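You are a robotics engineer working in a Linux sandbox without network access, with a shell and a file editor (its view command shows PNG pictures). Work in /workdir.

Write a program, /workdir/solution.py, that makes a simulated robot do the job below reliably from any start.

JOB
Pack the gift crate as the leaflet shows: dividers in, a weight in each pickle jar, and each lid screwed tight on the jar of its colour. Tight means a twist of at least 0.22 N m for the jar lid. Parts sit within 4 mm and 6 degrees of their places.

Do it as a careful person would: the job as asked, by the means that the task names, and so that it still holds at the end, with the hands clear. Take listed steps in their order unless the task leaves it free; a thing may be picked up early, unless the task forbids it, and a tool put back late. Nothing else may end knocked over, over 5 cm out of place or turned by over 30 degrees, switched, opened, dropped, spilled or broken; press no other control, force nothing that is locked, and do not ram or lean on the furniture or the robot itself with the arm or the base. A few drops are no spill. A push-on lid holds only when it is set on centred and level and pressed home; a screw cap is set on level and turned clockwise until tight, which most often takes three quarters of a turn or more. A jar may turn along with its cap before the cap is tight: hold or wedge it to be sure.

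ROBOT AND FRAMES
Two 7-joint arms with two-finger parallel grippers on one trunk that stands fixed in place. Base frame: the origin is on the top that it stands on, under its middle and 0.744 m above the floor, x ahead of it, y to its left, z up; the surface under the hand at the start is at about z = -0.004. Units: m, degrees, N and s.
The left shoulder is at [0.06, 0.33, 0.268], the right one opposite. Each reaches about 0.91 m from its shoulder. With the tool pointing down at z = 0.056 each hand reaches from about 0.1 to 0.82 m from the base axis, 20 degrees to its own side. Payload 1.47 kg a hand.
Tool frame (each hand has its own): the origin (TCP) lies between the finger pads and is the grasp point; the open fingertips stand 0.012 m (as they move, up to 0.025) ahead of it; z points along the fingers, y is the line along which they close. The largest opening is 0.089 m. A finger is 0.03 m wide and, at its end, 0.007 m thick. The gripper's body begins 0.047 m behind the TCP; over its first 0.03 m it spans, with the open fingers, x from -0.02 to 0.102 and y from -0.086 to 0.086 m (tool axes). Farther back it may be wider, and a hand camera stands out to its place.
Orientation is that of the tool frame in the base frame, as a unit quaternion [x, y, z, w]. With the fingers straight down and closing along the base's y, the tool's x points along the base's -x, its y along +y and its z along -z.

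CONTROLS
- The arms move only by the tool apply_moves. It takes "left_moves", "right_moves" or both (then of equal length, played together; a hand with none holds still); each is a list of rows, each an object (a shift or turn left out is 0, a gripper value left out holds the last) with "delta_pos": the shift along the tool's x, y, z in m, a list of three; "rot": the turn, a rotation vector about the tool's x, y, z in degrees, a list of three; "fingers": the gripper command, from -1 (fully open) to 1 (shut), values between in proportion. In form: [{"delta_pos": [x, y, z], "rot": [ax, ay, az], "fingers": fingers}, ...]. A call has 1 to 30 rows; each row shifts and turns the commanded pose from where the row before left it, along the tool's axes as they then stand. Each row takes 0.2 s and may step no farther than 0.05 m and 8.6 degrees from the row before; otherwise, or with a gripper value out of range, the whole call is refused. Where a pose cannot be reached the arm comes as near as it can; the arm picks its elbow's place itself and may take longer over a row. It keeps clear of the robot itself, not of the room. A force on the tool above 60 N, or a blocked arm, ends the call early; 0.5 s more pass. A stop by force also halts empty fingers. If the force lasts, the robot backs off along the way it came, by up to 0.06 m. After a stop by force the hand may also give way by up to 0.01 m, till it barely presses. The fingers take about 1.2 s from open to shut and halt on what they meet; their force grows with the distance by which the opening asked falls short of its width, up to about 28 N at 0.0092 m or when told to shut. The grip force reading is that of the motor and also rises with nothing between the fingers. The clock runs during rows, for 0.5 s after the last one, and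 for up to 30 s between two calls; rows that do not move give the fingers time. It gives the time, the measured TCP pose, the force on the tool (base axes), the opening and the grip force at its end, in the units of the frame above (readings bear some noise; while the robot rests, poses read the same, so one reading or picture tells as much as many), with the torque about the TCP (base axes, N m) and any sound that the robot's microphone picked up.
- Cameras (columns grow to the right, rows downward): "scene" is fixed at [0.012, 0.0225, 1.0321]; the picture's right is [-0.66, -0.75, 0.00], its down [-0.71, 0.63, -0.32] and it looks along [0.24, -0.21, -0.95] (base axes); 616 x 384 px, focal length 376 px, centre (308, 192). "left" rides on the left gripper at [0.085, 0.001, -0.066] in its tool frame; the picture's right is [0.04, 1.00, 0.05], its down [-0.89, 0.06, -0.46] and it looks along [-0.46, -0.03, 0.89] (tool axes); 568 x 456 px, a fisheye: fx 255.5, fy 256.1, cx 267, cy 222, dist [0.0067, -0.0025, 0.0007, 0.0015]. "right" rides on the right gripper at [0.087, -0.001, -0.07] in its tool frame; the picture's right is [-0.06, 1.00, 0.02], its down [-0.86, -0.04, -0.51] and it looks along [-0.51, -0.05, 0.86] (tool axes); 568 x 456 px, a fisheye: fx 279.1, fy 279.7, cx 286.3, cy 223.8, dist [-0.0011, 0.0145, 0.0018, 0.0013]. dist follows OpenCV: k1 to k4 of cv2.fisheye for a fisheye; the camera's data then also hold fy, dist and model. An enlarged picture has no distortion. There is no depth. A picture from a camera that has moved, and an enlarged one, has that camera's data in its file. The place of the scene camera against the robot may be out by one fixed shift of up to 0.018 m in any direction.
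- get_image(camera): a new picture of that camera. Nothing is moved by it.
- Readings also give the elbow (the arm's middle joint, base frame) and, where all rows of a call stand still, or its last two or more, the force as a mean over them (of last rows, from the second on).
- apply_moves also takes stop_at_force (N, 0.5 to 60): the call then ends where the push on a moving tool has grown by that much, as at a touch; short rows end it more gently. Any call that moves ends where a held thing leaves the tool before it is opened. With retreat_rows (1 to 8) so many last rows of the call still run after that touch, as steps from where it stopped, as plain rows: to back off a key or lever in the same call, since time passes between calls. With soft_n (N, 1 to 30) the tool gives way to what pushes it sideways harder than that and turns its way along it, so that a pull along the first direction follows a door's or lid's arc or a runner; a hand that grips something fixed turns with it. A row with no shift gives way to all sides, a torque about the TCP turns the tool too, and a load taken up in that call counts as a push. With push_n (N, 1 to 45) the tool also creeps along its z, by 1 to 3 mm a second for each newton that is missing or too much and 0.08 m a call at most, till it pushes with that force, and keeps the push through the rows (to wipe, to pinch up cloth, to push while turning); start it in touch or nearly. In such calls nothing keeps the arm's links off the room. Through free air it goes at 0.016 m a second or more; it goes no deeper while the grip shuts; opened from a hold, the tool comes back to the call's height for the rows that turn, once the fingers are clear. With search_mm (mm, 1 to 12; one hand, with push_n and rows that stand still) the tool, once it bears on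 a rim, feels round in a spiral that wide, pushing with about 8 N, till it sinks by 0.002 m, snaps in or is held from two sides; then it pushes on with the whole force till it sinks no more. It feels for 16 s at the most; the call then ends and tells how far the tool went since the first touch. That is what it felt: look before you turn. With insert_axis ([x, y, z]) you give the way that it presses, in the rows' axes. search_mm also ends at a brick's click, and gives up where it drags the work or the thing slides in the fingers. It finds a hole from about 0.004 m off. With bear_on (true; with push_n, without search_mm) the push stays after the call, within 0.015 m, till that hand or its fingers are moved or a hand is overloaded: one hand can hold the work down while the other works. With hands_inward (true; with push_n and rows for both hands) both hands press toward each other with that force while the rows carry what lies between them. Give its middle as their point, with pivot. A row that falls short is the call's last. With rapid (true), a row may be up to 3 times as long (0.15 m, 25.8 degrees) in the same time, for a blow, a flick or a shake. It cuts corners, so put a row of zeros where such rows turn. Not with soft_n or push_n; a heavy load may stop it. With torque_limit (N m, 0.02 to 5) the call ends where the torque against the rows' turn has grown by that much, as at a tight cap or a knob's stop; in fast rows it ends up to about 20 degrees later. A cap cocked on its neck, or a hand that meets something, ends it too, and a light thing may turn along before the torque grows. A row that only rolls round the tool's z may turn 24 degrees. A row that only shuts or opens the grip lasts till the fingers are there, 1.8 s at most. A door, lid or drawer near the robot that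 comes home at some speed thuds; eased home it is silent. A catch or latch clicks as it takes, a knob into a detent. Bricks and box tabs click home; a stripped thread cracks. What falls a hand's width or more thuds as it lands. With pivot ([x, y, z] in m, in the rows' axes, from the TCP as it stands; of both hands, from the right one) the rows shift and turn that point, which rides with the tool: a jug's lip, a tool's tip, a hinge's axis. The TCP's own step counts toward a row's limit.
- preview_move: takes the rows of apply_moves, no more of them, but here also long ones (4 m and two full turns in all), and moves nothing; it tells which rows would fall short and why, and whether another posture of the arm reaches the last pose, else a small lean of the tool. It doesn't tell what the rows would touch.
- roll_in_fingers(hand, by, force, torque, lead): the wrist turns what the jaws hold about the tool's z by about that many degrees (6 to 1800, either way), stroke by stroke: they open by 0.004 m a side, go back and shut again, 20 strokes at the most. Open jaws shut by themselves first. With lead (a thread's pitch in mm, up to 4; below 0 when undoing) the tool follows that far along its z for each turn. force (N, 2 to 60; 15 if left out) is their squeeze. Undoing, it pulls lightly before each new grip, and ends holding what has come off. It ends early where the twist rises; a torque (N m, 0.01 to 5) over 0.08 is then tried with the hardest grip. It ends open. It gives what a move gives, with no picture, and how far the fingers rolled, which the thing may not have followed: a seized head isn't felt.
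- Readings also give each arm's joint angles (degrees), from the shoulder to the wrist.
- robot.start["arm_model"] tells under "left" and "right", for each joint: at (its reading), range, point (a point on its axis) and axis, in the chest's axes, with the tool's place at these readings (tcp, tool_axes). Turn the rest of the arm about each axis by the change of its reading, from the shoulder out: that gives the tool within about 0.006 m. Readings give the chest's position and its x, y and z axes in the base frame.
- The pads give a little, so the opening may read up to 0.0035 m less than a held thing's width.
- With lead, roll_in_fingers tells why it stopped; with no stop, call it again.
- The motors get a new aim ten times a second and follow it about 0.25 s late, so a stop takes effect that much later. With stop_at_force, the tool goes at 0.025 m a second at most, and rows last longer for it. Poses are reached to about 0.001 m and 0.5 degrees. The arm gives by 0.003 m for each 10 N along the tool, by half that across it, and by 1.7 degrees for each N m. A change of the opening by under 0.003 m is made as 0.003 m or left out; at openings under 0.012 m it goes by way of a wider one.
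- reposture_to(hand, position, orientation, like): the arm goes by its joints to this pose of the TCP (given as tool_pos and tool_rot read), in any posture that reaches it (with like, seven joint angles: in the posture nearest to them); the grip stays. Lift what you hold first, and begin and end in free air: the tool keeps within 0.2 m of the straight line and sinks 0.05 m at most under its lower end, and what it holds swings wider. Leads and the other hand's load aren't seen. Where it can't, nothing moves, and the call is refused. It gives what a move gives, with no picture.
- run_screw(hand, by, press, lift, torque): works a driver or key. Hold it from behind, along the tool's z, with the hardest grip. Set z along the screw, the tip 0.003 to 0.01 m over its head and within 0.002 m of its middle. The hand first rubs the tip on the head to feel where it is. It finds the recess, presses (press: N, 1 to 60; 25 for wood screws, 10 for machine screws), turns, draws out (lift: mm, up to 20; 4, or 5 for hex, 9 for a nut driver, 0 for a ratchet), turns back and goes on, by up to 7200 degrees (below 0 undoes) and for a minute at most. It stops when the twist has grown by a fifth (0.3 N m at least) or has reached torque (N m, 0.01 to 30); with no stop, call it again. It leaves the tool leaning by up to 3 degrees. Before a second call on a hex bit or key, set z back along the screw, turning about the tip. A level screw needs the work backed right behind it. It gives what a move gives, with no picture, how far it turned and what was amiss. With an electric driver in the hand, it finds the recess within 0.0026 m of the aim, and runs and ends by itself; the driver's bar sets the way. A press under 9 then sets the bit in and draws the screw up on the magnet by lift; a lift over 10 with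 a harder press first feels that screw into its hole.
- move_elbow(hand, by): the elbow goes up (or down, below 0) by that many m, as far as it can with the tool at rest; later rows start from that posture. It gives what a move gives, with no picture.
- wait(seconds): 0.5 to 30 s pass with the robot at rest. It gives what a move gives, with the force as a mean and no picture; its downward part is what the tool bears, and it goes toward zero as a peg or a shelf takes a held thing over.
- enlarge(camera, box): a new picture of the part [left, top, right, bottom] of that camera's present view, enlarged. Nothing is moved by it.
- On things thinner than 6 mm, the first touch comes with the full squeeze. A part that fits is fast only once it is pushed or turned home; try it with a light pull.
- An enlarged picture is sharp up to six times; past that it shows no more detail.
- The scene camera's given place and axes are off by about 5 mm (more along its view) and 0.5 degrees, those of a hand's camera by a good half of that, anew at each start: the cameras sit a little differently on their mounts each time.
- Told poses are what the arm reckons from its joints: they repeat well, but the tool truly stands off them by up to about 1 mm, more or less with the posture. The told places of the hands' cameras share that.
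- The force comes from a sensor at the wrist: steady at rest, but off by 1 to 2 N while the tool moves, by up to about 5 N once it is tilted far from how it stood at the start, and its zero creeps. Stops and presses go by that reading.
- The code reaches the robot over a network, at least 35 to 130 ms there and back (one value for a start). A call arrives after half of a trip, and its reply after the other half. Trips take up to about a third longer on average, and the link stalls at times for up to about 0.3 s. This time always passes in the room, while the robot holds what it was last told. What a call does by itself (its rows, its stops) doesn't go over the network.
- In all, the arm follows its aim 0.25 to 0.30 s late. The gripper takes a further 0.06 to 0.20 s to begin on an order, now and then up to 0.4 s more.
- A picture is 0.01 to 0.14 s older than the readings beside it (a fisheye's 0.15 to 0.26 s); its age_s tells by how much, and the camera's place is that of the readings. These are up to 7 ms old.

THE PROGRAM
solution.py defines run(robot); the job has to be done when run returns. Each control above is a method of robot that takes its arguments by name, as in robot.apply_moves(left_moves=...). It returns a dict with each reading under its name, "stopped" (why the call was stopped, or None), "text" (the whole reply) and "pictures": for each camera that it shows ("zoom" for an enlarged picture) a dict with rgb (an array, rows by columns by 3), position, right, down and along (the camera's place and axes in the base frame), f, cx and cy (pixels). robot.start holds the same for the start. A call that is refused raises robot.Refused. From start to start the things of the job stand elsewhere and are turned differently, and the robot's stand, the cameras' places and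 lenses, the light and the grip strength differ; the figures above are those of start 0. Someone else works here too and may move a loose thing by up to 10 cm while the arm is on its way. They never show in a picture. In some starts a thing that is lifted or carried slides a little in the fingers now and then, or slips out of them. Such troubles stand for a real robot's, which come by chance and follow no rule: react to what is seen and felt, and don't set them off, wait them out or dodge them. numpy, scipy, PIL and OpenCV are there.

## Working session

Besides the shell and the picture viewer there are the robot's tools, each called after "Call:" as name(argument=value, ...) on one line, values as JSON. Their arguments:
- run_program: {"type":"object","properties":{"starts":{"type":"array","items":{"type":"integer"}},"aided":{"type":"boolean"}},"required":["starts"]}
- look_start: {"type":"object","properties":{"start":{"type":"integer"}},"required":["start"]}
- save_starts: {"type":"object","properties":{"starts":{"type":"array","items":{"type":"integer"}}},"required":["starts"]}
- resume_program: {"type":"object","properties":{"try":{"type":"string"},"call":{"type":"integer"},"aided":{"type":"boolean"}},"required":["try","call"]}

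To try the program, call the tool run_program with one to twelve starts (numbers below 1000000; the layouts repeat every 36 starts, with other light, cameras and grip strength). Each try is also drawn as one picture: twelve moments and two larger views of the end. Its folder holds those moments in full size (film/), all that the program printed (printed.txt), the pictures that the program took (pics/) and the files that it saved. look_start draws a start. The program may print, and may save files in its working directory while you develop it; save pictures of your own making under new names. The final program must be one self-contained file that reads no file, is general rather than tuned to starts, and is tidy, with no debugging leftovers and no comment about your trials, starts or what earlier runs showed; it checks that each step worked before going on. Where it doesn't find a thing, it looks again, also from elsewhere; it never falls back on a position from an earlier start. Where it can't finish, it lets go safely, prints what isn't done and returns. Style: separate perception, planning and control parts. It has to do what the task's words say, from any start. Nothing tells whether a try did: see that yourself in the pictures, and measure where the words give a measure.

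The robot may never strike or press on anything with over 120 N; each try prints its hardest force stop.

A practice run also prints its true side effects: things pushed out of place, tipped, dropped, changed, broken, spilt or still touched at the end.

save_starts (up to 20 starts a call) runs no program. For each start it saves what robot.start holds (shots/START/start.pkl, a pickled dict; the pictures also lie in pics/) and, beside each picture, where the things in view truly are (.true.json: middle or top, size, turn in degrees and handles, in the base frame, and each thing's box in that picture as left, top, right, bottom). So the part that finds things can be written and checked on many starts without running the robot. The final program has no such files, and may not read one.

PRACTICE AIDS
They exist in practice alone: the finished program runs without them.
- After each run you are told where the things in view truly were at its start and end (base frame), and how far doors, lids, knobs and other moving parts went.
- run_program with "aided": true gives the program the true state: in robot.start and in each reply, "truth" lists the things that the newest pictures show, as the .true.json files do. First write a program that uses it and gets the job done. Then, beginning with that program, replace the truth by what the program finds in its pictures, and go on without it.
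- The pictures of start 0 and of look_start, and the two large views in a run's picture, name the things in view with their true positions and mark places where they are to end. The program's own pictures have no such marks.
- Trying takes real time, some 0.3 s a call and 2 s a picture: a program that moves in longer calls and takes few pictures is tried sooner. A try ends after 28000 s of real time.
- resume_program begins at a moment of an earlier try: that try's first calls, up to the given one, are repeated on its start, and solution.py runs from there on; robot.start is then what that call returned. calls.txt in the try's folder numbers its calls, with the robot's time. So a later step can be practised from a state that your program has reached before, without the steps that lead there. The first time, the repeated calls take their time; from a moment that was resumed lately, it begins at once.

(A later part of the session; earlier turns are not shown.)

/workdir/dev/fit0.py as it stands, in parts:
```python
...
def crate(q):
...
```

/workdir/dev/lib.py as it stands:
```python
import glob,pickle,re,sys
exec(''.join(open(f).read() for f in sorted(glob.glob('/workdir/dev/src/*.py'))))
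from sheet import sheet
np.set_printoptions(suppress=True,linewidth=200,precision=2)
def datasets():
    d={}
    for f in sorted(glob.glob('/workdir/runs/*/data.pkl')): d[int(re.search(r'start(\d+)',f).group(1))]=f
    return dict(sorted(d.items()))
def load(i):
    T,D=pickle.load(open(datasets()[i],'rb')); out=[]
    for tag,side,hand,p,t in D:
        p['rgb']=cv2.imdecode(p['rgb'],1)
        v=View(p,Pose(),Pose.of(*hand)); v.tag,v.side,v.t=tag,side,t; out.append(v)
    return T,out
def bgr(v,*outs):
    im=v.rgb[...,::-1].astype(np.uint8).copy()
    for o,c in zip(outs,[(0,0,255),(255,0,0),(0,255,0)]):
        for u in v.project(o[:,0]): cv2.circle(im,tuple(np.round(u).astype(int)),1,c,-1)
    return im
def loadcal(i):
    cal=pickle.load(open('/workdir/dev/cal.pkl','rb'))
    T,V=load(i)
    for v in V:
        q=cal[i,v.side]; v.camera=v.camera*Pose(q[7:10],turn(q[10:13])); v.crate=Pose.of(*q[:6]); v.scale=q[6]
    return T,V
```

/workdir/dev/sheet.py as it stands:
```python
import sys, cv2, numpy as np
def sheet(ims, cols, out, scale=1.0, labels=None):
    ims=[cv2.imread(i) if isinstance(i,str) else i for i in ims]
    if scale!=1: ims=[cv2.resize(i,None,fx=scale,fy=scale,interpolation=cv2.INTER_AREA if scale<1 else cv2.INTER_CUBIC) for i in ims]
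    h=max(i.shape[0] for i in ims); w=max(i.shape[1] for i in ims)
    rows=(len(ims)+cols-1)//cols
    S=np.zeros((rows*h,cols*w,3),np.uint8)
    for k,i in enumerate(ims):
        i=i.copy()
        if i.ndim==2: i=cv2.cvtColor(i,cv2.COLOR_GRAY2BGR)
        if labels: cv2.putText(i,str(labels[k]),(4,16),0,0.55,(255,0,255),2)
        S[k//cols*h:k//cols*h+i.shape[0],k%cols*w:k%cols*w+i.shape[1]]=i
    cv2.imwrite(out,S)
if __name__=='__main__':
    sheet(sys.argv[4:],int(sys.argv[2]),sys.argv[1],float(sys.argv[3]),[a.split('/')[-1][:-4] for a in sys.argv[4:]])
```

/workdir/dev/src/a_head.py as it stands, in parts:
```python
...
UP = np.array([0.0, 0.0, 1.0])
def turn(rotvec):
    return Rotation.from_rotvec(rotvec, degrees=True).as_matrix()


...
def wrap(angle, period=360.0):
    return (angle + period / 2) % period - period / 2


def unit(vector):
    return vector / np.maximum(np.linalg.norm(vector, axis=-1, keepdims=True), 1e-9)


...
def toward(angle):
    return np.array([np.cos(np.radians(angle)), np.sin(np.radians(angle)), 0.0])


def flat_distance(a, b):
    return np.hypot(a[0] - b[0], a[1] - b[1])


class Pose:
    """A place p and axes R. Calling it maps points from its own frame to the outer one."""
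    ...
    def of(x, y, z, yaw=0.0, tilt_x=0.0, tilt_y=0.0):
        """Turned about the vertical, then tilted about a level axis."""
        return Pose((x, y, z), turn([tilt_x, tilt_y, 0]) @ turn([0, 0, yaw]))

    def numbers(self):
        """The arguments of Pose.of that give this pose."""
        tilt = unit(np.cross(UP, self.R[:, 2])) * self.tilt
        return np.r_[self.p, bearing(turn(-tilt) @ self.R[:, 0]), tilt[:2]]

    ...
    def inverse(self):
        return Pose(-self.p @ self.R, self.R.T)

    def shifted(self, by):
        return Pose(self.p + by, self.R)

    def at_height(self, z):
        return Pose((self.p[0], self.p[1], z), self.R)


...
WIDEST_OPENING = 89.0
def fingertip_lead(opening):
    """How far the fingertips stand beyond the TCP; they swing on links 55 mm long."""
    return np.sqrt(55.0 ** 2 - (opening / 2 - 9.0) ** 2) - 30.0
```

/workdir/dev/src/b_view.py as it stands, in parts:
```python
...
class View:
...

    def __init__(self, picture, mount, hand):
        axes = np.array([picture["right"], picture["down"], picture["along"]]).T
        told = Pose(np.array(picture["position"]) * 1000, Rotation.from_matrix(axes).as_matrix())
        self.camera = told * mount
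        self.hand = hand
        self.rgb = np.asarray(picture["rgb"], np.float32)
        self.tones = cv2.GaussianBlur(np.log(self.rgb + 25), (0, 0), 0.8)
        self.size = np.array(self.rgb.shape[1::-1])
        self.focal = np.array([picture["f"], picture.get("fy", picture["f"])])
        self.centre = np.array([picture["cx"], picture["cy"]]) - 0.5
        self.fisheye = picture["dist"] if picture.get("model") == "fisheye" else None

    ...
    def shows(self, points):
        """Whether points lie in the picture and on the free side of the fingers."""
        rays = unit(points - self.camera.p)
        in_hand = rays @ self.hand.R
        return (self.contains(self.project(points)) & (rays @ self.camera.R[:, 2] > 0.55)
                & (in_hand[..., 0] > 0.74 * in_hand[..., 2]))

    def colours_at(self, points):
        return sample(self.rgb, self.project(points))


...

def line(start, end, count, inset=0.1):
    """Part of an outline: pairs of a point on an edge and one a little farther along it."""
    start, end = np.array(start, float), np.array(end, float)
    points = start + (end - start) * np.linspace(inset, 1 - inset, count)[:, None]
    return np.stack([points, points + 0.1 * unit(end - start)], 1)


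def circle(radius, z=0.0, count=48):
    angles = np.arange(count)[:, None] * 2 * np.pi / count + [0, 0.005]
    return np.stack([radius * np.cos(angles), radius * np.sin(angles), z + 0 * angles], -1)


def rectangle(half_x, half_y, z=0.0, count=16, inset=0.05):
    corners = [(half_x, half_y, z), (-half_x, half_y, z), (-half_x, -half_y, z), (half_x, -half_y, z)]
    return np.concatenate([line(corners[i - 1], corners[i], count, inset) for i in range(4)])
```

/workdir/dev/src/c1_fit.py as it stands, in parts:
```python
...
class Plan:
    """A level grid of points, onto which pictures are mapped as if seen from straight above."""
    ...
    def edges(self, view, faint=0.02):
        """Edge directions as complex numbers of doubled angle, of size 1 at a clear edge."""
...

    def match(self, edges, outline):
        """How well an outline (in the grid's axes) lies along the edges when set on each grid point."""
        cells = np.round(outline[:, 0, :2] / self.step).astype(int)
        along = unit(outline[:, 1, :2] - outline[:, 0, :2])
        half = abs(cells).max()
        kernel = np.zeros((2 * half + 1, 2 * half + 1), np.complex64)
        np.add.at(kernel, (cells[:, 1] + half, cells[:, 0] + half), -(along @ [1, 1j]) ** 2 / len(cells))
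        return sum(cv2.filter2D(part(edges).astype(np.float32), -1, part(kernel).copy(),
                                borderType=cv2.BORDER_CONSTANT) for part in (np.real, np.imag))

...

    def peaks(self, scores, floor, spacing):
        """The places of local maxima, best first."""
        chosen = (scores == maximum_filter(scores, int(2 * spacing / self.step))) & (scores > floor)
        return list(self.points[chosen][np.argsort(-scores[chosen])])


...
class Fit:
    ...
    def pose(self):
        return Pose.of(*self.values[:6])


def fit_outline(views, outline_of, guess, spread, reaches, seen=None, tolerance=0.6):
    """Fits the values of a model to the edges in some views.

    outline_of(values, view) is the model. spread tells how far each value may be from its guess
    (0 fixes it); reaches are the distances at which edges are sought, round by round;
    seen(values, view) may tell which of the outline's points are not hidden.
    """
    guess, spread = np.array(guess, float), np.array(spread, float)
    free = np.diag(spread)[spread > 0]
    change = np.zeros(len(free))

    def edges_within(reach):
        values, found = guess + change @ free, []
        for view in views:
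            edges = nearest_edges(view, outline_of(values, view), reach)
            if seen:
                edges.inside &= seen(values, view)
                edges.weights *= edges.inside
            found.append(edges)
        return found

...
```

View /workdir/view/a.png

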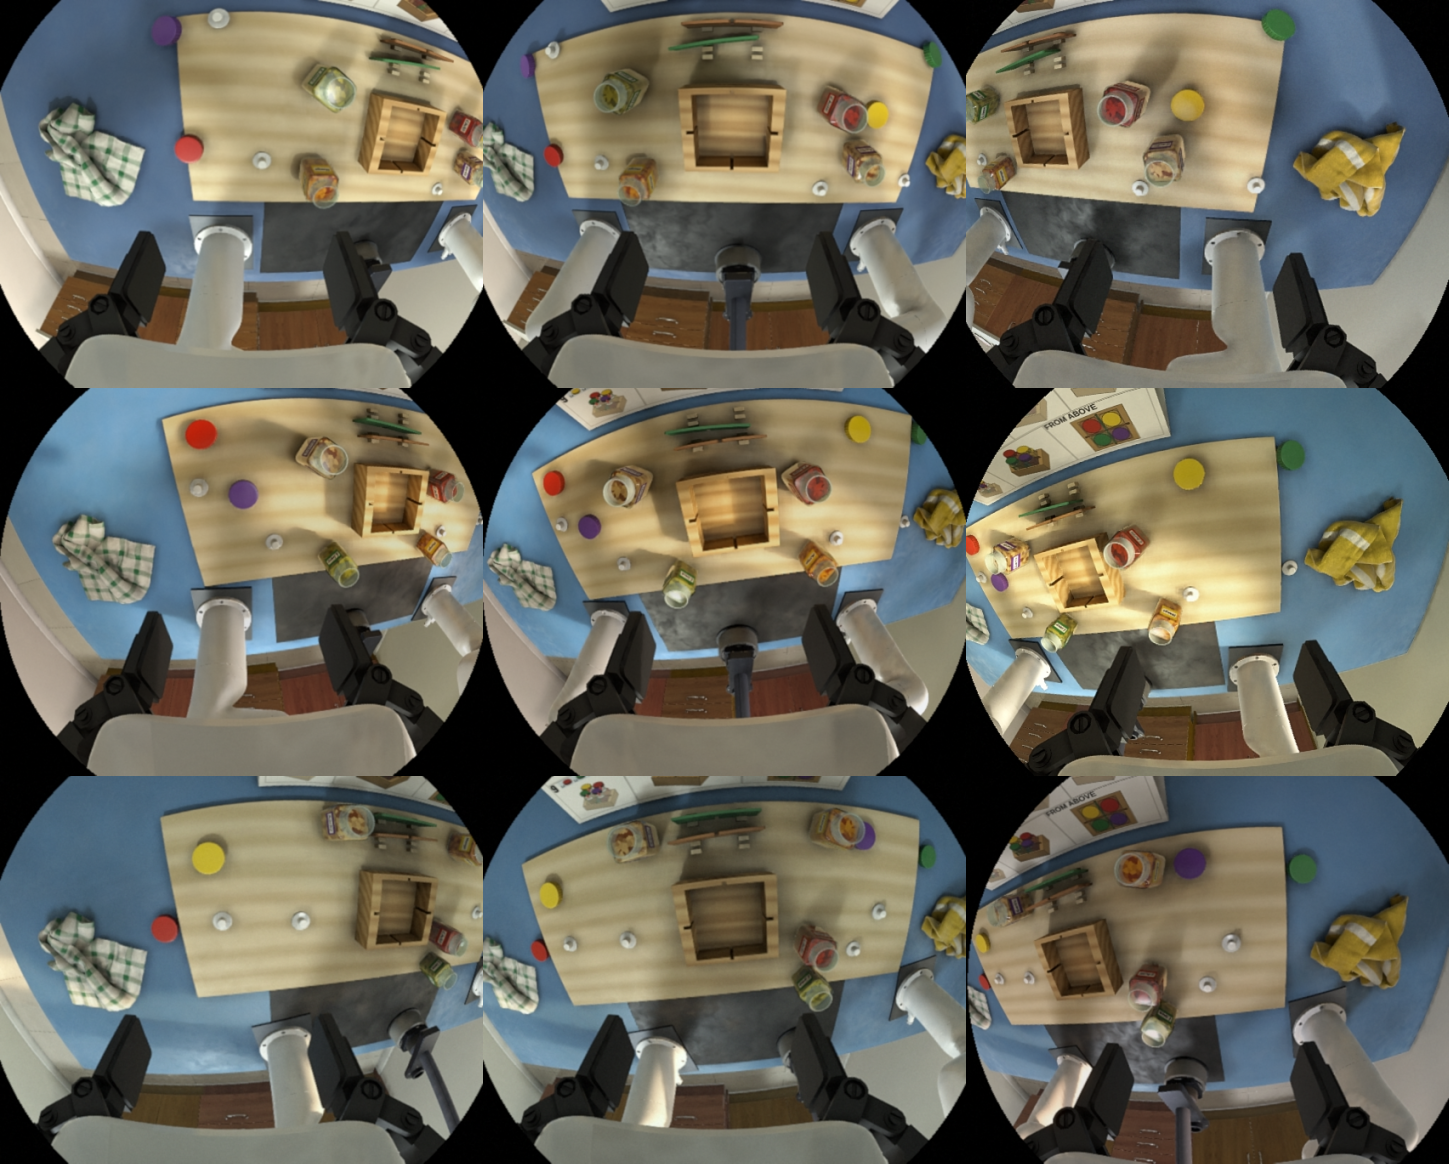

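```bash
cd /workdir/dev && cat > t11.py <<'E'
from lib import *
import time
from multiprocessing import Pool
cv2.setNumThreads(1)
def one(i):
    T,V=loadcal(i); S=[v for v in V if v.tag=='survey']; crate=S[0].crate; s=S[0].scale
    out=[]
    for kind,radii,h,name in(('jar',(18.6,16.5),82,'jar'),('lid',(21.4,),14,'lid'),('weight',(14.4,),3,'weight')):
        t=time.time()
        ol=np.concatenate([circle(r*s,count=72) for r in radii])
        maps=[];plans=[]
        for dz in (-12,-8,-4,0,4):
            plan=Plan(Pose.of(*crate((20,0,0))[:2],crate.p[2]-44.5+h+dz,crate.yaw),240,480,1.5)
            E=0;W=1e-3
            for v in S:
                w=unit(v.camera.p-plan.points)[...,2]**4*v.shows(plan.points)
                E=E+plan.edges(v)*w; W=W+w
            maps.append(plan.match(E/(W+0.1),ol)); plans.append(plan)
        M=np.max(maps,0)
        ch=(M==maximum_filter(M,25))&(M>0.15)
        P=plan.points[ch];sc=M[ch];o=np.argsort(-sc)[:7]
        def nm(p):
            d=[(flat_distance(p,np.array(t['centre'])*1e3),t['name'].split()[-1]) for t in T]
            return min(d)[1][0]+'%d'%min(d)[0] if min(d)[0]<15 else '-'
        out.append(kind[0].upper()+': '+' '.join('%s:%d'%(nm(P[k]),sc[k]*100) for k in o))
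    return '%d %s %.0fs'%(i,' | '.join(out),time.time()-t)
for r in Pool(2).map(one,list(datasets())): print(r)
E
OMP_NUM_THREADS=1 OPENBLAS_NUM_THREADS=1 python3 t11.py
```

```text
0 J: j1:71 j2:62 j1:49 -:38 -:36 l4:35 -:35 | L: l1:91 l4:90 l1:89 l0:89 -:52 w6:48 -:44 | W: w0:87 w1:82 w0:77 w1:73 -:63 -:51 -:49 3s
1 J: j1:73 j1:68 j1:56 j2:48 -:38 l13:38 -:34 | L: l1:92 l0:91 l1:91 l0:88 j9:46 j5:44 w7:38 | W: w1:90 w1:81 w0:76 -:64 l7:55 -:52 w2:48 3s
2 J: j1:77 j0:64 j7:45 j1:45 l12:35 l8:35 -:33 | L: l0:94 l0:92 l0:90 l1:88 w7:50 j10:46 w7:45 | W: w0:84 w0:80 w1:79 w1:78 -:62 -:54 -:48 3s
6 J: j2:77 j0:68 j2:59 j4:48 l12:47 -:40 -:36 | L: l1:88 l1:87 l0:85 l1:82 -:40 w0:40 w3:38 | W: w1:90 w0:81 w0:80 w0:78 -:68 l7:48 -:47 3s
7 J: j1:79 j0:74 j1:51 l1:44 -:43 -:41 -:40 | L: l0:93 l0:92 l0:91 l1:83 j5:53 -:47 -:45 | W: w0:84 w1:83 w1:73 -:69 w1:64 -:56 -:52 2s
8 J: j0:70 j1:68 j0:59 j3:48 l13:38 l8:38 l10:35 | L: l1:92 l1:91 l1:89 l0:84 w7:48 j13:45 w4:44 | W: w1:85 w1:85 w1:84 -:65 w2:62 l9:50 l10:47 2s
18 J: j0:78 j1:72 j0:70 j0:58 l7:39 -:34 -:33 | L: l2:94 l1:93 l0:92 l1:88 w1:54 j8:50 w7:48 | W: w0:89 w1:84 w1:81 w1:79 -:60 -:60 -:54 3s
21 J: j1:69 j0:69 j1:60 -:44 l9:38 -:36 -:35 | L: l1:93 l1:92 l2:90 l0:84 j6:43 w6:39 -:39 | W: w1:85 w1:82 w0:80 w0:74 -:67 -:51 -:48 3s
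25 J: j1:77 j2:70 j0:55 j2:50 l10:47 -:43 -:40 | L: l1:93 l1:92 l1:89 l1:82 j4:44 -:42 w5:40 | W: w2:85 w1:84 w1:76 w1:72 -:68 l8:53 -:53 2s
26 J: j1:71 j0:71 j1:54 j10:45 l6:43 l12:38 -:35 | L: l0:93 l1:92 l0:87 l2:85 -:48 j14:46 j8:41 | W: w1:85 w1:82 w1:81 w1:69 -:66 -:57 -:54 2s
29 J: j0:74 j1:70 j1:55 l7:38 -:37 l9:35 l9:32 | L: l0:93 l1:93 l0:88 l1:87 j14:48 w6:46 j13:45 | W: w2:82 w1:81 w0:80 w1:77 -:64 -:49 -:47 3s
31 J: j1:79 j0:72 -:44 -:43 -:39 -:34 -:33 | L: l1:91 l1:90 l1:87 l0:87 j7:53 w1:50 j4:48 | W: w1:85 w0:85 w0:81 w0:80 -:70 -:68 -:53 3s
33 J: j1:78 j1:68 j2:54 l2:46 -:45 -:38 -:38 | L: l0:93 l1:92 l1:90 l1:82 w5:46 -:45 w6:43 | W: w0:81 w0:79 w0:78 w0:77 -:69 -:50 -:49 3s
34 J: j1:74 j1:73 j3:72 j1:63 -:35 l13:34 -:31 | L: l1:91 l2:90 l1:90 l1:90 w7:52 j11:41 -:41 | W: w2:83 w2:82 w2:78 w2:74 -:62 -:50 -:50 3s
```

```bash
cd /workdir/dev && cat > src/c3_parts.py <<'E'
# ======================================================================== perception: the loose parts

CRATE_HEIGHT = 44.5
HUES = {"red": 5.0, "yellow": 48.0, "green": 122.0, "purple": 275.0}


def facing(outline, direction):
    """Adds to an outline the direction from whose side each of its points shows."""
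    return np.concatenate([outline, np.broadcast_to(direction, outline[:, 0].shape)[:, None]], 1)


def around(outline, yaws):
    return np.concatenate([outline @ turn([0, 0, yaw]).T for yaw in yaws])


def foot_ring(radius, z):
    ring = circle(radius, z)
    return facing(ring, unit(ring[:, 0] * [1, 1, 0]))


@dataclass
class Shape:
    """A kind of part. Its frame has the origin in the middle of its top."""
    name: str
    half: tuple          # of its footprint, along x and y
    height: float
    period: float        # the turn after which it looks the same; 0 if it is round
    marker: np.ndarray   # a level outline by which it is spotted
    edges: np.ndarray    # all its edges, as facing() gives them
    paint: np.ndarray    # places that bear its colour, in the same form

    def shown(self, marks, pose, view):
        """Which marks are turned toward a view's camera."""
        return (unit(pose.inverse()(view.camera.p) - marks[:, 0]) * marks[:, 2]).sum(1) > 0.12


def jar_shape(scale, height=82.5):
    def label_frame(half, top, bottom):
        frame = rectangle((bottom - top) * height / 2, half * scale, 23.2 * scale, count=8, inset=0.1)
        return frame[..., ::-1] - UP * (top + bottom) * height / 2

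    def across_label(depth, half):
        return line((23.2 * scale, -half * scale, -depth * height), (23.2 * scale, half * scale, -depth * height), 8)

    rim = np.concatenate([circle(18.6 * scale), circle(16.5 * scale)])
    label = facing(np.concatenate([label_frame(14.1, 0.30, 0.605), label_frame(12.6, 0.38, 0.53)]), (1, 0, 0))
    side = np.concatenate([label, facing(across_label(0.30, 14.1), UP)])
    paint = facing(np.concatenate([across_label(0.34, 13), across_label(0.57, 13)]), (1, 0, 0))
    quarters = (0, 90, 180, 270)
    return Shape("jar", (23 * scale, 23 * scale), height, 90, rim,
                 np.concatenate([facing(rim, UP), around(side, quarters)]), around(paint, quarters))


def lid_shape(scale, height=14.5):
    radius = 21.4 * scale
    top = circle(radius, -0.5, 72)
    paint = np.concatenate([circle(share * radius, 0, 12) for share in (0.3, 0.6, 0.85)])
    return Shape("lid", (radius, radius), height, 0, top,
                 np.concatenate([facing(top, UP), foot_ring(radius, -height)]), facing(paint, UP))


def weight_shape(scale, height=19.5):
    radius = 14.4 * scale
    disc, knob = circle(radius, 3.5 - height, 72), circle(6.4 * scale, -1.5, 24)
    paint = np.concatenate([circle(0.2 * radius, 0, 12), circle(0.75 * radius, 5 - height, 12)])
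    return Shape("weight", (radius, radius), height, 0, disc,
                 facing(np.concatenate([disc, knob]), UP), facing(paint, UP))


def divider_shape(name, length, thickness, height=46.5):
    x, y = length / 2, thickness / 2
    top = around(np.concatenate([line((-x, y, 0), (x, y, 0), 30, 0.02), line((x, -y, 0), (x, y, 0), 4, 0.35)]), (0, 180))
    face = np.concatenate([line((end, y, 0), (end, y, -height), 8) for end in (x, -x)]
                          + [line((-x, y, -height), (x, y, -height), 16)])
    paint = line((-x, 0, 0), (x, 0, 0), 20, 0.05)
    return Shape(name, (x, y), height, 180, top,
                 np.concatenate([facing(top, UP), around(facing(face, (0, 1, 0)), (0, 180))]), facing(paint, UP))


def make_shapes(scale):
    shapes = [jar_shape(scale), lid_shape(scale), weight_shape(scale),
              divider_shape("long divider", 117.5 * scale, 3.6 * scale),
              divider_shape("short divider", 106.3 * scale, 3.6 * scale)]
    return {shape.name: shape for shape in shapes}


def fit_shape(views, shape, pose, spread, reaches):
    """Fits a part's pose, and with it a stretch of its height."""
    def outline_of(values, _):
        return Pose.of(*values[:6])(shape.edges[:, :2] * [1, 1, values[6]])

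    def seen(values, view):
        return shape.shown(shape.edges, Pose.of(*values[:6]), view)

    return fit_outline(views, outline_of, np.r_[pose.numbers(), 1], np.r_[spread, 0.02], reaches, seen)


def colour_of(views, shape, pose):
    """The hue and saturation of a part's paint."""
    samples = [view.colours_at(pose(shape.paint[:, 0]))[shape.shown(shape.paint, pose, view)] for view in views]
    samples = np.concatenate(samples + [np.ones((1, 3), np.float32)])
    hue, saturation, _ = cv2.cvtColor(np.median(samples, 0)[None, None], cv2.COLOR_RGB2HSV)[0, 0]
    return hue, saturation


E
cat > t12.py <<'E'
from lib import *
import time
from multiprocessing import Pool
cv2.setNumThreads(1)
def one(i):
    T,V=loadcal(i); out=[]
    C=[v for v in V if v.tag in('top','pre')]
    for a,b in zip(C[::2],C[1::2]):
        t=a.t; n=t['name'] if 'divider' in t['name'] else t['name'].split()[-1]
        sh=make_shapes(a.scale)[n]
        c=np.array(t['centre'])*1e3; c[2]+=t['size'][2]*500
        P=Pose.of(*c,t['yaw'])
        f=fit_shape([a,b],sh,P,[3,3,3,3*(sh.period>0),.3,.3],(2,1,.8))
        # free size
        def ol(v,_): return Pose.of(*v[:6])(sh.edges[:,:2]*[v[7],v[8] if 'div' in n else v[7],v[6]])
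        g=fit_outline([a,b],ol,np.r_[f.values,1,1],[3,3,3,3*(sh.period>0),0,0,.1,.05,.2],(1.5,1,.8),lambda v,w:sh.shown(sh.edges,Pose.of(*v[:6]),w))
        if t['tilt']==0: out.append((n,i,np.r_[f.values[:4]-P.numbers()[:4],f.values[6]*sh.height-t['size'][2]*1e3,f.support,g.values[2]-c[2],g.values[7:]*100],colour_of([a,b],sh,f.pose),t['name']))
    return out
R=sum(Pool(2).map(one,list(datasets())),[])
for n in make_shapes(1):
    A=np.array([r[2] for r in R if r[0]==n]); print(n,len(A)); print(np.percentile(A,[0,5,50,95,100],axis=0))
for n in sorted({r[4] for r in R}):
    A=np.array([r[3] for r in R if r[4]==n]); print(n,np.percentile(A,[0,10,50,90,100],axis=0).T.ravel())
E
export OMP_NUM_THREADS=1 OPENBLAS_NUM_THREADS=1; python3 t12.py
```

```text
jar 56
[[ -1.03  -1.13  -1.84  -0.75  -3.06   0.09   0.11  -1.97  99.12 100.  ]
 [ -0.81  -0.47  -1.57  -0.55  -2.35   0.75   0.87  -1.75  99.54 100.  ]
 [ -0.09   0.17  -0.74   0.17  -1.06   0.89   0.93  -0.83 100.04 100.  ]
 [  0.43   0.71  -0.21   0.82   0.17   0.96   0.99  -0.05 100.45 100.  ]
 [  1.1    1.11   0.2    1.04   2.35   1.     0.99   0.34 101.15 100.  ]]
lid 49
[[ -0.61  -1.11  -0.87   0.    -0.45   0.76   0.55  -1.49  98.7  100.  ]
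 [ -0.44  -0.67  -0.69   0.    -0.42   0.85   0.77  -1.26  99.78 100.  ]
 [  0.17   0.13   0.41   0.    -0.29   0.97   0.93   0.12 100.54 100.  ]
 [  0.85   0.71   0.95   0.     0.66   1.     1.     1.03 101.21 100.  ]
 [  0.92   1.59   1.23   0.     0.73   1.     1.     1.21 101.55 100.  ]]
weight 55
[[ -0.97  -0.84  -0.5    0.    -0.69   0.93   0.59  -1.78  98.54 100.  ]
 [ -0.6   -0.53  -0.2    0.    -0.51   0.95   0.67  -0.48  98.89 100.  ]
 [ -0.01   0.13   0.54   0.     0.34   0.99   0.79   0.51  99.76 100.  ]
 [  0.49   0.97   1.29   0.     0.59   1.     0.93   1.8  100.31 100.  ]
 [  0.67   1.25   1.99   0.     0.68   1.     0.96   2.24 100.73 100.  ]]
long divider 14
[[ -0.84  -1.22  -2.66  -0.46  -1.5    0.6    0.79  -3.23  99.61  91.2 ]
 [ -0.83  -0.83  -2.64  -0.44  -0.85   0.8    0.81  -3.06  99.79  96.15]
 [ -0.2    0.16  -1.75   0.1    0.5    1.     0.95  -2.16 100.3  100.96]
 [  0.46   0.87  -0.61   0.67   1.5    1.     1.    -0.5  100.7  106.93]
 [  0.55   1.07  -0.46   0.77   1.5    1.     1.    -0.11 100.84 107.9 ]]
short divider 14
[[ -1.2   -0.95  -2.5   -0.42  -1.5    0.41   0.68  -3.41  99.89  96.72]
 [ -0.89  -0.77  -2.39  -0.41  -0.85   0.78   0.75  -3.34  99.92  97.69]
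 [ -0.28   0.03  -1.46   0.31   0.5    1.     0.98  -1.85 100.41 101.2 ]
 [  0.46   0.54  -0.71   0.65   1.5    1.     1.    -0.97 100.78 105.76]
 [  0.74   0.74  -0.7    0.71   1.5    1.     1.    -0.83 100.92 107.06]]
chilli pickle jar [ 2.02  3.39  7.11 11.93 13.52  0.66  0.68  0.76  0.81  0.85]
garlic pickle jar [ 45.14 275.74 292.92 319.13 334.83   0.29   0.33   0.38   0.42   0.44]
jar lid [  1.24   3.73  51.53 275.53 358.88   0.34   0.4    0.65   0.79   0.85]
lime pickle jar [ 94.36  95.43 101.49 113.48 115.11   0.46   0.47   0.52   0.56   0.58]
long divider [22.36 24.67 26.18 31.3  32.96  0.51  0.52  0.59  0.63  0.67]
mango pickle jar [40.16 40.42 42.69 49.88 51.25  0.68  0.73  0.81  0.85  0.93]
pickle weight [  7.66  23.34  55.06 230.85 354.12   0.01   0.05   0.1    0.18   0.22]
short divider [103.87 108.22 121.33 127.4  131.01   0.34   0.35   0.41   0.46   0.51]
```

```bash
cd /workdir/dev && python3 - <<'E'
import re
s=open('src/c3_parts.py').read()
a=s.index('@dataclass\nclass Shape'); b=s.index('def jar_shape')
s=s[:a]+'''@dataclass(eq=False)
class Shape:
    """A kind of thing. Its frame has the origin in the middle of its top."""
    name: str
    half: tuple                 # of its footprint, along x and y
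    rounding: float             # of the footprint's corners
    height: float
    period: float = 0           # the turn after which it looks the same; 0 if it is round
    marker: np.ndarray = None   # a level outline by which it is spotted
    edges: np.ndarray = None    # all its edges, as facing() gives them
    paint: np.ndarray = None    # places that bear its colour, in the same form


@dataclass(eq=False)
class Thing:
    shape: Shape
    pose: Pose
    colour: str = ""

    def __str__(self):
        return f"{self.colour} {self.shape.name}".strip()

    def at(self, pose):
        return Thing(self.shape, pose, self.colour)

    def distance(self, points):
        """How far points lie outside the thing's bulk; below 0 inside."""
        own, shape = self.pose.inverse()(points), self.shape
        corner = abs(own[..., :2]) - shape.half + shape.rounding
        aside = np.linalg.norm(np.maximum(corner, 0), axis=-1) + np.minimum(corner.max(-1), 0) - shape.rounding
        return np.maximum(aside, abs(own[..., 2] + shape.height / 2) - shape.height / 2)

    def shown(self, marks, view, screens):
        """Which of its marks face a view's camera and are hidden neither by the fingers nor by the screens."""
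        shown = (unit(self.pose.inverse()(view.camera.p) - marks[:, 0]) * marks[:, 2]).sum(1) > 0.12
        rays = np.linspace(self.pose(marks[:, 0]), view.camera.p, 60)[1:]
        for screen in [*screens, *fingers(view.hand, view.opening)]:
            shown &= screen.distance(rays).min(0) > 1
        return shown


def fingers(hand, opening):
    shape = Shape("finger", (16, 5.5), 0, 50 + fingertip_lead(opening))
    return [Thing(shape, hand * Pose((0, side * (opening / 2 + 6.5), 50))) for side in (1, -1)]


def crate_shape(scale):
    rim = CRATE_OUTLINE * scale
    return Shape("crate", CRATE_HALF * scale, 0, CRATE_HEIGHT, 180, rim, facing(rim, UP))


'''+s[b:]
s=s.replace('(23 * scale, 23 * scale), height','(23 * scale, 23 * scale), 5, height').replace('(radius, radius), height','(radius, radius), radius, height').replace('(x, y), height','(x, y), 0, height')
s=s.replace('117.5 *','117.8 *').replace('106.3 *','106.7 *')
s=s[:s.index('def fit_shape')]+'''def spot(views, shape, area, half, step, rises=(0,)):
    """Likely poses of a shape whose top is about level with the middle of an area, the likeliest first."""
    yaws = np.arange(0, shape.period, 90 * step / max(shape.half)) if shape.period == 180 else [0]
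    best = None
    for rise in rises:
        plan = Plan(area.shifted(UP * (rise + shape.marker[0, 0, 2])), *half, step)
        edges = plan.blend(views)
        for yaw in yaws:
            layer = np.dstack(np.broadcast_arrays(plan.match(edges, around(shape.marker, [yaw])), rise, yaw))
            best = layer if best is None else np.where(layer[..., :1] > best[..., :1], layer, best)
    peaks = (best[..., 0] == maximum_filter(best[..., 0], int(20 / step))) & (best[..., 0] > 0.25)
    found = sorted(zip(best[peaks].tolist(), plan.points[peaks].tolist()), reverse=True)
    return [(score, Pose.of(x, y, area.p[2] + rise, area.yaw + yaw)) for (score, rise, yaw), (x, y, _) in found]


def fit_thing(views, thing, spread, reaches, screens=()):
    """Fits a thing's pose, and with it a stretch of its height."""
    shown = {view: thing.shown(thing.shape.edges, view, screens) for view in views}

    def outline_of(values, view):
        return Pose.of(*values[:6])(thing.shape.edges[:, :2] * [1, 1, values[6]])

    return fit_outline(views, outline_of, np.r_[thing.pose.numbers(), 1], np.r_[spread, 0.02], reaches, shown)


def paint_of(views, thing):
    """The hue and saturation of a thing's paint."""
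    marks = thing.shape.paint
    samples = [view.colours_at(thing.pose(marks[:, 0]))[thing.shown(marks, view, ())] for view in views]
    samples = np.concatenate(samples + [np.ones((1, 3), np.float32)])
    hue, saturation, _ = cv2.cvtColor(np.median(samples, 0)[None, None], cv2.COLOR_RGB2HSV)[0, 0]
    return hue, saturation


'''
open('src/c3_parts.py','w').write(s)
s=open('src/c1_fit.py').read()
s=s.replace('''    def match(self''','''    def blend(self, views):
        """The edges of several views; at each point those from straight above count most."""
        weights = [unit(view.camera.p - self.points)[..., 2] ** 8 * view.shows(self.points) for view in views]
        return sum(weight * self.edges(view) for weight, view in zip(weights, views)) / (sum(weights) + 0.02)

    def match(self''')
a=s.index('\n    def peaks'); b=s.index('\n\n@dataclass\nclass Edges')
s=s[:a]+s[b:]
s=s.replace('reaches, seen=None','reaches, shown=None').replace("seen(values, view) may tell which of the outline's points are not hidden.","shown may tell for each view which of the outline's points are not hidden.").replace('''            if seen:
                edges.inside &= seen(values, view)''','''            if shown:
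                edges.inside &= shown[view]''')
open('src/c1_fit.py','w').write(s)
s=open('src/b_view.py').read()
s=s.replace('mount, hand):','mount, hand, opening=WIDEST_OPENING):').replace('self.hand = hand','self.hand, self.opening = hand, opening')
open('src/b_view.py','w').write(s)
E
cat > t11.py <<'E'
from lib import *
import time
from multiprocessing import Pool
cv2.setNumThreads(1)
def one(i):
    T,V=loadcal(i); S=[v for v in V if v.tag=='survey']; crate=S[0].crate; s=S[0].scale
    C=Thing(crate_shape(s),crate)
    out=[]
    for n in('long divider','short divider'):
        sh=make_shapes(s)[n]
        t=time.time()
        L=spot(S,sh,Pose.of(*crate((20,0,sh.height-44.5)),crate.yaw),(240,480),1.5)
        t=time.time()-t
        def nm(p):
            d=[(flat_distance(p,np.array(t['centre'])*1e3),t['name']) for t in T if 'divider' in t['name']]
            return min(d)[1][0].upper()+'%d'%min(d)[0] if min(d)[0]<15 else '-'
        L=[(sc,P) for sc,P in L if C.distance(P.p)>12][:7]
        out.append(n[0]+': '+' '.join('%s:%d(%d,%d)'%(nm(P.p),sc*100,*(np.array(paint_of([min(S,key=lambda v:flat_distance(v.camera.p,P.p))],Thing(sh,P)))*[1,100])) for sc,P in L))
    return '%d %s %.0fs'%(i,' | '.join(out),t)
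for r in Pool(2).map(one,list(datasets())[::2]): print(r)
E
export OMP_NUM_THREADS=1 OPENBLAS_NUM_THREADS=1; python3 t11.py
cat > t10.py <<'E'
from lib import *
ims=[]
for i in (6,18,33,34):
    T,V=loadcal(i)
    v=[v for v in V if v.tag=='leaf'][0]
    plan=Plan(v.crate*Pose.of(290,40,80,0,0,-52)*Pose.of(0,0,0,-90),250,170,0.7)
    ims.append(v.colours_at(plan.points)[::-1,:,::-1].astype(np.uint8))
sheet(ims,2,'../view/a.png',1)
E
python3 t10.py
```

```text
0 l: -:77(210,53) -:76(209,54) -:76(211,47) -:76(209,50) -:75(210,52) L0:75(24,43) -:74(210,51) | s: S0:81(133,33) -:76(211,52) -:76(210,51) -:76(208,52) -:75(169,4) -:75(212,51) -:75(211,51) 2s
2 l: -:81(217,28) -:80(16,37) -:79(33,37) L2:78(10,17) -:78(34,38) -:76(34,33) -:75(25,10) | s: S1:85(109,36) -:79(218,26) -:79(35,37) -:79(330,24) L6:77(343,9) -:76(217,28) -:76(32,38) 2s
7 l: -:76(127,5) -:75(52,26) -:74(32,6) -:73(33,32) -:73(35,31) -:73(53,21) -:73(86,5) | s: S0:82(110,39) -:74(56,25) -:74(46,26) -:74(34,33) -:74(89,12) -:73(45,8) -:73(60,4) 2s
18 l: S7:75(112,42) -:75(68,8) -:74(56,7) -:74(39,34) -:74(187,21) -:74(78,7) -:73(195,27) | s: S1:82(112,43) -:75(57,11) -:74(35,34) -:74(36,32) -:74(193,23) -:74(192,25) -:74(33,11) 2s
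25 l: -:76(83,12) S6:76(119,34) -:75(155,15) -:75(40,29) -:75(196,23) -:74(199,23) -:74(189,22) | s: S0:84(119,33) -:76(95,11) -:75(161,17) -:75(43,20) -:75(41,29) -:74(203,24) -:74(86,12) 2s
29 l: -:75(176,25) S7:75(118,38) -:74(193,22) -:74(184,31) -:74(142,3) S7:74(119,38) -:73(187,31) | s: S1:80(118,38) -:75(188,32) -:74(186,32) -:73(194,24) -:73(28,9) -:73(197,26) -:73(107,15) 2s
33 l: S6:77(126,36) -:76(41,18) -:76(204,38) -:75(47,3) -:75(42,20) -:75(204,38) -:75(96,1) | s: S2:80(121,34) -:76(204,38) -:76(48,14) -:75(43,19) -:75(204,37) -:75(94,1) -:75(64,11) 2s
```

View /workdir/view/a.png

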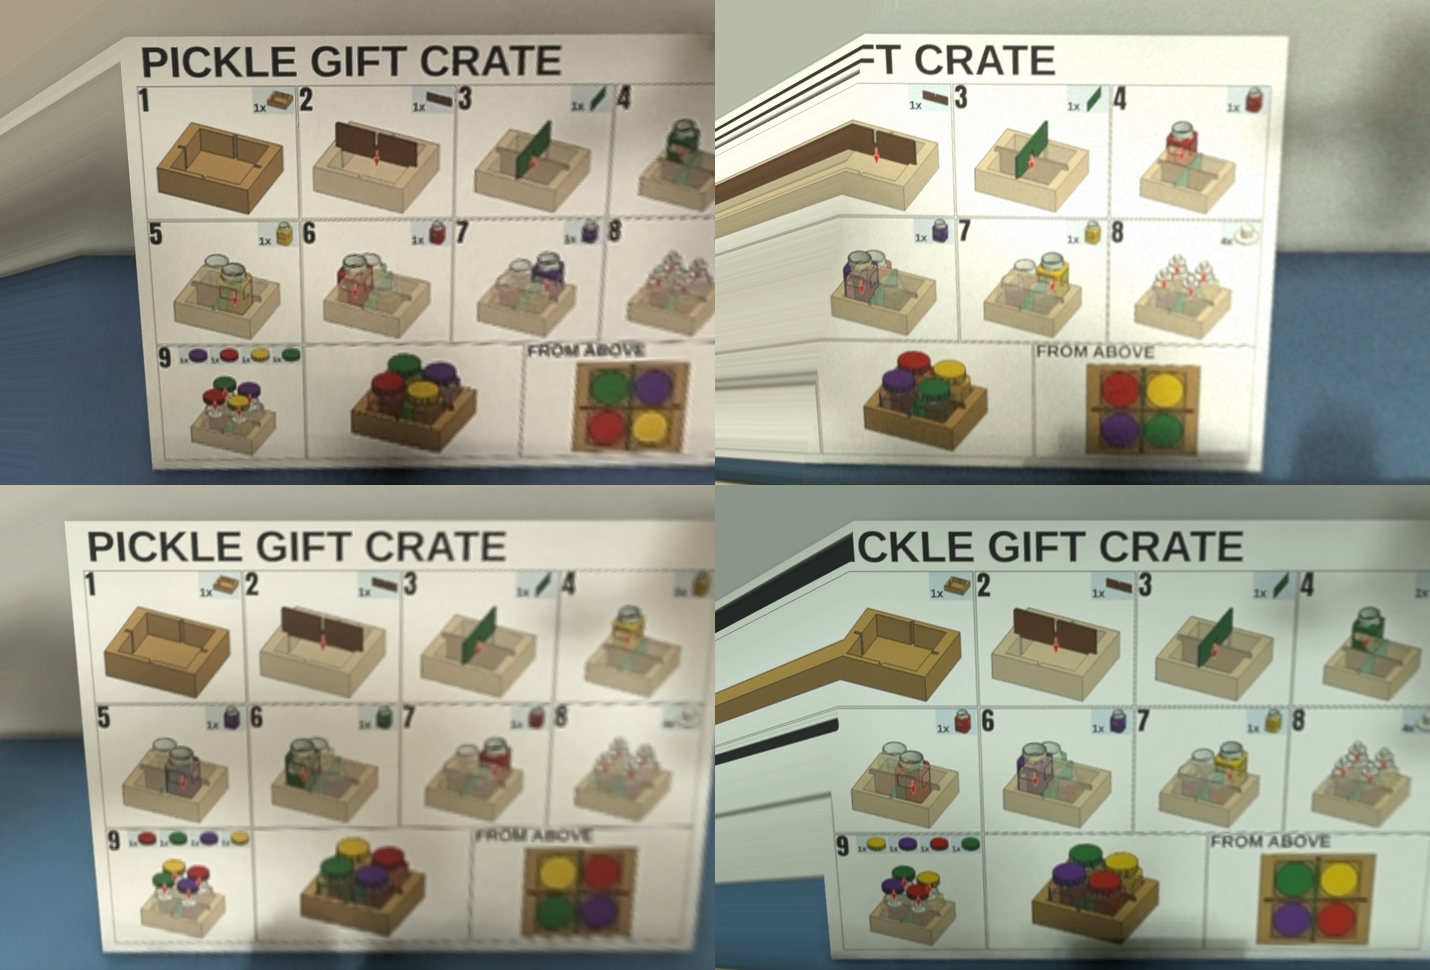

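```bash
cd /workdir/dev && python3 - <<'E'
s=open('src/c1_fit.py').read()
a=s.index('    def blend'); b=s.index('\n\n@dataclass\nclass Edges')
s=s[:a]+'''    def tint(self, view, hue):
        return likeness(view.colours_at(self.points), hue)

    def blend(self, views, layer_of):
        """A layer made from several views; at each point those from straight above count most."""
        weights = [unit(view.camera.p - self.points)[..., 2] ** 8 * view.shows(self.points) for view in views]
        return sum(weight * layer_of(view) for weight, view in zip(weights, views)) / (sum(weights) + 0.02)

    def mean(self, layer, points, factors=1.0):
        """The mean of a layer under a pattern of points (in the grid's axes) when set on each grid point."""
        cells = np.round(points[:, :2] / self.step).astype(int)
        half = abs(cells).max()
        kernel = np.zeros((2 * half + 1, 2 * half + 1), np.float32)
        np.add.at(kernel, (cells[:, 1] + half, cells[:, 0] + half), factors / len(cells))
        return cv2.filter2D(layer.astype(np.float32), -1, kernel, borderType=cv2.BORDER_CONSTANT)

    def match(self, edges, outline):
        """How well an outline lies along the edges when set on each grid point."""
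        across = -(unit(outline[:, 1, :2] - outline[:, 0, :2]) @ [1, 1j]) ** 2
        return sum(self.mean(part(edges), outline[:, 0], part(across)) for part in (np.real, np.imag))

    def best(self, scores):
        index = np.unravel_index(np.argmax(scores), scores.shape)
        return scores[index], self.points[index]
'''+s[b:]
open('src/c1_fit.py','w').write(s)
s=open('src/b_view.py').read()
s=s.replace('''def line(''','''def likeness(colours, hue):
    """The saturation of colours that have about this hue, and 0 for all others."""
    hsv = cv2.cvtColor(colours.reshape(1, -1, 3), cv2.COLOR_RGB2HSV).reshape(colours.shape)
    tolerance = 20 if hue < 60 else 50
    return hsv[..., 1] * np.exp(-(wrap(hsv[..., 0] - hue) / tolerance) ** 2)


def line(''')
open('src/b_view.py','w').write(s)
s=open('src/c3_parts.py').read()
s=s.replace('''in the same form
''','''in the same form
    hue: float = None           # of a plate, which is spotted as a bar of that colour
''')
s=s.replace('def divider_shape(name, length,','def divider_shape(name, hue, length,').replace('(0, 180))]), facing(paint, UP))','(0, 180))]), facing(paint, UP), hue)').replace('"long divider", 117','"long divider", 22, 117').replace('"short divider", 106','"short divider", 122, 106')
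s=s.replace('''        edges = plan.blend(views)
        for yaw in yaws:
            layer = np.dstack(np.broadcast_arrays(plan.match(edges, around(shape.marker, [yaw])), rise, yaw))
''','''        edges = plan.blend(views, plan.edges)
        tint = shape.hue and plan.blend(views, lambda view: plan.tint(view, shape.hue))
        for yaw in yaws:
            scores = plan.match(edges, around(shape.marker, [yaw]))
            if shape.hue:
                bar, *flanks = (plan.mean(tint, around(shape.paint[:, 0] + (0, y, 0), [yaw])) for y in (0, 10, -10))
                scores *= 2 * np.maximum(2 * bar - sum(flanks), 0)
            layer = np.dstack(np.broadcast_arrays(scores, rise, yaw))
''').replace('line((-x, 0, 0), (x, 0, 0), 20, 0.05)','line((-x, 0, 0), (x, 0, 0), 60, 0.01)').replace('if shape.period == 180 else','if shape.hue else')
open('src/c3_parts.py','w').write(s)
E
sed -i 's/\[:7\]/[:4]/; s/list(datasets())\[::2\]/list(datasets())/' t11.py
export OMP_NUM_THREADS=1 OPENBLAS_NUM_THREADS=1; python3 t11.py
```

```text
0 l: L2:89(25,45) -:34(30,40) -:34(20,39) -:34(24,37) | s: S0:92(134,33) 3s
1 l: L0:89(30,61) -:37(207,31) -:37(201,29) -:32(203,34) | s: S0:95(110,41) 4s
2 l: L5:100(23,59) -:71(25,58) -:58(26,48) -:38(33,23) | s: S1:100(108,37) 4s
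6 l: L3:105(30,59) | s: S0:101(119,36) 4s
7 l: L0:87(23,58) -:44(33,46) -:41(33,42) -:40(36,43) | s: S0:102(110,39) 4s
8 l: L2:91(24,57) -:39(26,51) -:35(26,52) -:30(39,51) | s: S1:119(109,41) 3s
18 l: L1:107(27,61) -:43(53,13) S7:41(43,34) S12:41(43,34) | s: S1:128(116,44) 4s
21 l: L1:96(29,47) -:31(28,47) -:31(31,45) | s: S0:109(123,37) 3s
25 l: L1:77(29,56) L13:70(30,54) -:33(33,52) -:27(37,46) | s: S0:105(119,34) 3s
26 l: L3:99(33,56) | s: S1:79(121,34) 3s
29 l: L0:72(34,49) | s: S1:109(123,41) 3s
31 l: L1:81(22,52) -:49(24,24) -:43(27,20) -:39(23,24) | s: S1:76(95,40) 4s
33 l: L1:87(33,47) -:32(32,48) -:29(30,43) -:27(31,43) | s: S6:104(123,41) 4s
34 l: L2:99(28,53) -:39(30,49) -:36(34,35) S10:27(40,27) | s: S3:123(127,44) 4s
```

```bash
cd /workdir/dev && python3 - <<'E'
s=open('src/c3_parts.py').read()
s+='''def colour_name(hue):
    return min(HUES, key=lambda name: abs(wrap(hue - HUES[name])))


def best_fit(views, things, spread, reaches, screens=()):
    return max((fit_thing(views, thing, spread, reaches, screens) for thing in things), key=lambda fit: fit.score)


def recognise(views, shape, place, screens):
    """The part that close views show near a place, or None. The first view is from above."""
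    reach = max(shape.half) + 35
    rough = [pose for _, pose in spot(views[:1], shape, Pose(place), (reach, reach), 1.2, (-12, -6, 0, 6))[:2]]
    if not rough:
        return None
    level = [5, 5, 10, 5 * bool(shape.period), 0, 0]
    if shape.hue:
        starts = [pose * Pose((x, y, 0)) for pose in rough for x in (-3, 3) for y in (-3, 0, 3)]
    elif shape.period:
        starts = [pose.at_height(place[2]) * Pose.of(0, 0, 0, yaw) for pose in rough for yaw in range(0, 90, 10)]
    else:
        starts = [pose.at_height(place[2] + rise) for pose in rough for rise in (-12, -6, 0, 6)]
    fit = best_fit(views, [Thing(shape, pose) for pose in starts], level, (5, 2.5, 1.2), screens)
    fit = fit_thing(views, Thing(shape, fit.pose), level, (3, 1.5, 0.8), screens)
    if not shape.period:
        starts = [Pose.of(*rough[0].p[:2], place[2] - 6, 0, *(tilt * toward(way))[:2])
                  for tilt in (15, 35) for way in range(0, 360, 60)]
        offset = shape.marker[0, 0] * UP
        things = [Thing(shape, pose.shifted(offset) * Pose(-offset)) for pose in starts]
        tilted = best_fit(views, things, [5, 5, 10, 0, 20, 20], (7, 4, 2, 1), screens)
        if tilted.score > fit.score + 0.08 and tilted.pose.tilt > 5:
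            fit = tilted
    hue, saturation = paint_of(views, Thing(shape, fit.pose))
    recognise.last = fit, hue, saturation  # DEV
    suits = {"weight": saturation < 0.4, "lid": saturation > 0.2}.get(shape.name, True)
    if fit.score < 0.6 or fit.support.min() < 0.4 or not suits:
        return None
    return Thing(shape, fit.pose, colour_name(hue) if shape.name in ("jar", "lid") else "")


'''
open('src/c3_parts.py','w').write(s)
s=open('src/c1_fit.py').read()
s=s.replace('''        return Pose.of(*self.values[:6])
''','''        return Pose.of(*self.values[:6])

    @property
    def score(self):
        return self.support.mean()
''')
open('src/c1_fit.py','w').write(s)
E
cat > t12.py <<'E'
from lib import *
import time
from multiprocessing import Pool
cv2.setNumThreads(1)
def one(i):
    T,V=loadcal(i); out=[]; rng=np.random.default_rng(i)
    C=[v for v in V if v.tag in('top','pre')]
    for k,(a,b) in enumerate(zip(C[::2],C[1::2])):
        t=a.t; n=t['name'] if 'divider' in t['name'] else t['name'].split()[-1]
        SH=make_shapes(a.scale); sh=SH[n]
        c=np.array(t['centre'])*1e3
        g=np.r_[c[:2]+rng.uniform(-6,6,2),a.crate.p[2]-44.5+sh.height]
        t0=time.time(); recognise.last=None
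        r=recognise([a,b],sh,g,()); t0=time.time()-t0
        if recognise.last is None: print('none',i,k,n); continue
        f,h,s=recognise.last
        e=f.pose((0,0,-sh.height/2))-c; ey=wrap(f.pose.yaw-t['yaw'],sh.period) if sh.period else 0
        if r is None or np.linalg.norm(e)>2.8 or abs(ey)>1.5 or t['tilt'] or f.pose.tilt>1 or f.score<.75 or (n=='jar' and r.colour!=dict(m='yellow',l='green',c='red',g='purple')[t['name'][0]]): print(i,k,t['name'],r,e,'%.1f'%ey,t['tilt'],'%.0f'%f.pose.tilt,f.support,'%.0f %.2f %.1fs'%(h,s,t0))
        o=rng.choice([m for m in SH if m!=n]); g[2]+=SH[o].height-sh.height; recognise.last=None
        r=recognise([a,b],SH[o],g,())
        if recognise.last and recognise.last[0].score>.5: print('   false',i,k,n,'as',o,r,recognise.last[0].support)
Pool(2).map(one,list(datasets()),1)
E
export OMP_NUM_THREADS=1 OPENBLAS_NUM_THREADS=1; time python3 t12.py
```

```text
real	4m55.069s
user	9m41.314s
sys	0m1.776s
```

```bash
cd /workdir/dev && export OMP_NUM_THREADS=1 OPENBLAS_NUM_THREADS=1; python3 -u t12.py > t12.txt; grep -v false t12.txt | cut -c1-130; grep -c false t12.txt; grep false t12.txt | grep -v None | cut -c1-90 | head -20
```

```text
0 6 long divider long divider [-0.25 -1.18 -2.8 ] -0.4 0 0 [1.   0.97] 28 0.59 3.4s
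1 11 pickle weight weight [-0.27 -0.83 -0.05] 0.0 42 38 [0.6  0.66] 33 0.15 0.4s
0 7 short divider short divider [ 0.2   0.02 -2.62] -0.4 0 0 [0.46 1.  ] 123 0.45 2.7s
0 9 garlic pickle jar None [39.58  5.97  2.36] -3.7 0 0 [0.46 0.17] 0 0.00 0.7s
0 10 chilli pickle jar red jar [2.63 0.15 0.07] 0.3 0 0 [0.58 0.8 ] 3 0.74 0.7s
6 1 short divider short divider [-0.4  -0.22 -3.04] 0.2 0 0 [1.   0.72] 115 0.39 2.6s
6 7 jar lid purple lid [ 0.16 -0.3   0.93] 0.0 19 19 [0.99 0.99] 277 0.46 0.4s
6 12 jar lid green lid [-0.14  0.12 -0.13] 0.0 24 25 [0.88 0.87] 112 0.45 0.5s
8 0 long divider long divider [ 0.29 -0.13 -3.55] -0.5 0 0 [1.   0.98] 26 0.61 3.4s
8 1 short divider short divider [-0.54  0.81 -3.49] -0.4 0 0 [1.   0.94] 121 0.36 2.8s
8 6 jar lid purple lid [-0.25  0.69 -0.39] 0.0 23 24 [0.87 0.97] 275 0.48 0.4s
21 0 long divider long divider [ 0.03  0.86 -3.14] 0.6 0 0 [1.   0.99] 25 0.57 3.3s
21 1 short divider short divider [-0.03  0.59 -2.82] 0.0 0 0 [1. 1.] 127 0.34 2.5s
21 10 jar lid green lid [ 1.09  0.72 -0.64] 0.0 21 23 [0.9  0.93] 125 0.41 0.4s
26 4 jar lid purple lid [-0.33  0.1   0.5 ] 0.0 19 18 [0.92 0.99] 264 0.56 0.4s
26 6 long divider long divider [-0.43  0.33 -3.73] 0.8 0 0 [0.66 0.7 ] 28 0.54 3.3s
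25 12 jar lid green lid [-0.02  0.07  1.14] 0.0 15 13 [0.97 0.91] 103 0.40 0.4s
31 12 jar lid green lid [-0.01  0.08  0.06] 0.0 25 26 [0.94 0.98] 107 0.56 0.4s
26
   false 1 1 jar as lid yellow lid [0.89 0.57]
   false 2 1 short divider as long divider long divider [0.85 0.5 ]
   false 6 0 long divider as short divider short divider [0.99 0.96]
   false 7 6 long divider as short divider short divider [0.95 0.96]
   false 7 7 short divider as long divider long divider [0.92 0.88]
   false 26 6 long divider as short divider short divider [0.8  0.93]
   false 26 7 short divider as long divider long divider [0.82 0.76]
   false 31 3 jar as lid yellow lid [0.83 0.52]
   false 33 0 long divider as short divider short divider [1.   0.95]
   false 33 1 short divider as long divider long divider [0.99 0.97]
   false 34 5 long divider as short divider short divider [0.96 0.85]
   false 33 7 jar as lid purple lid [0.98 0.84]
```

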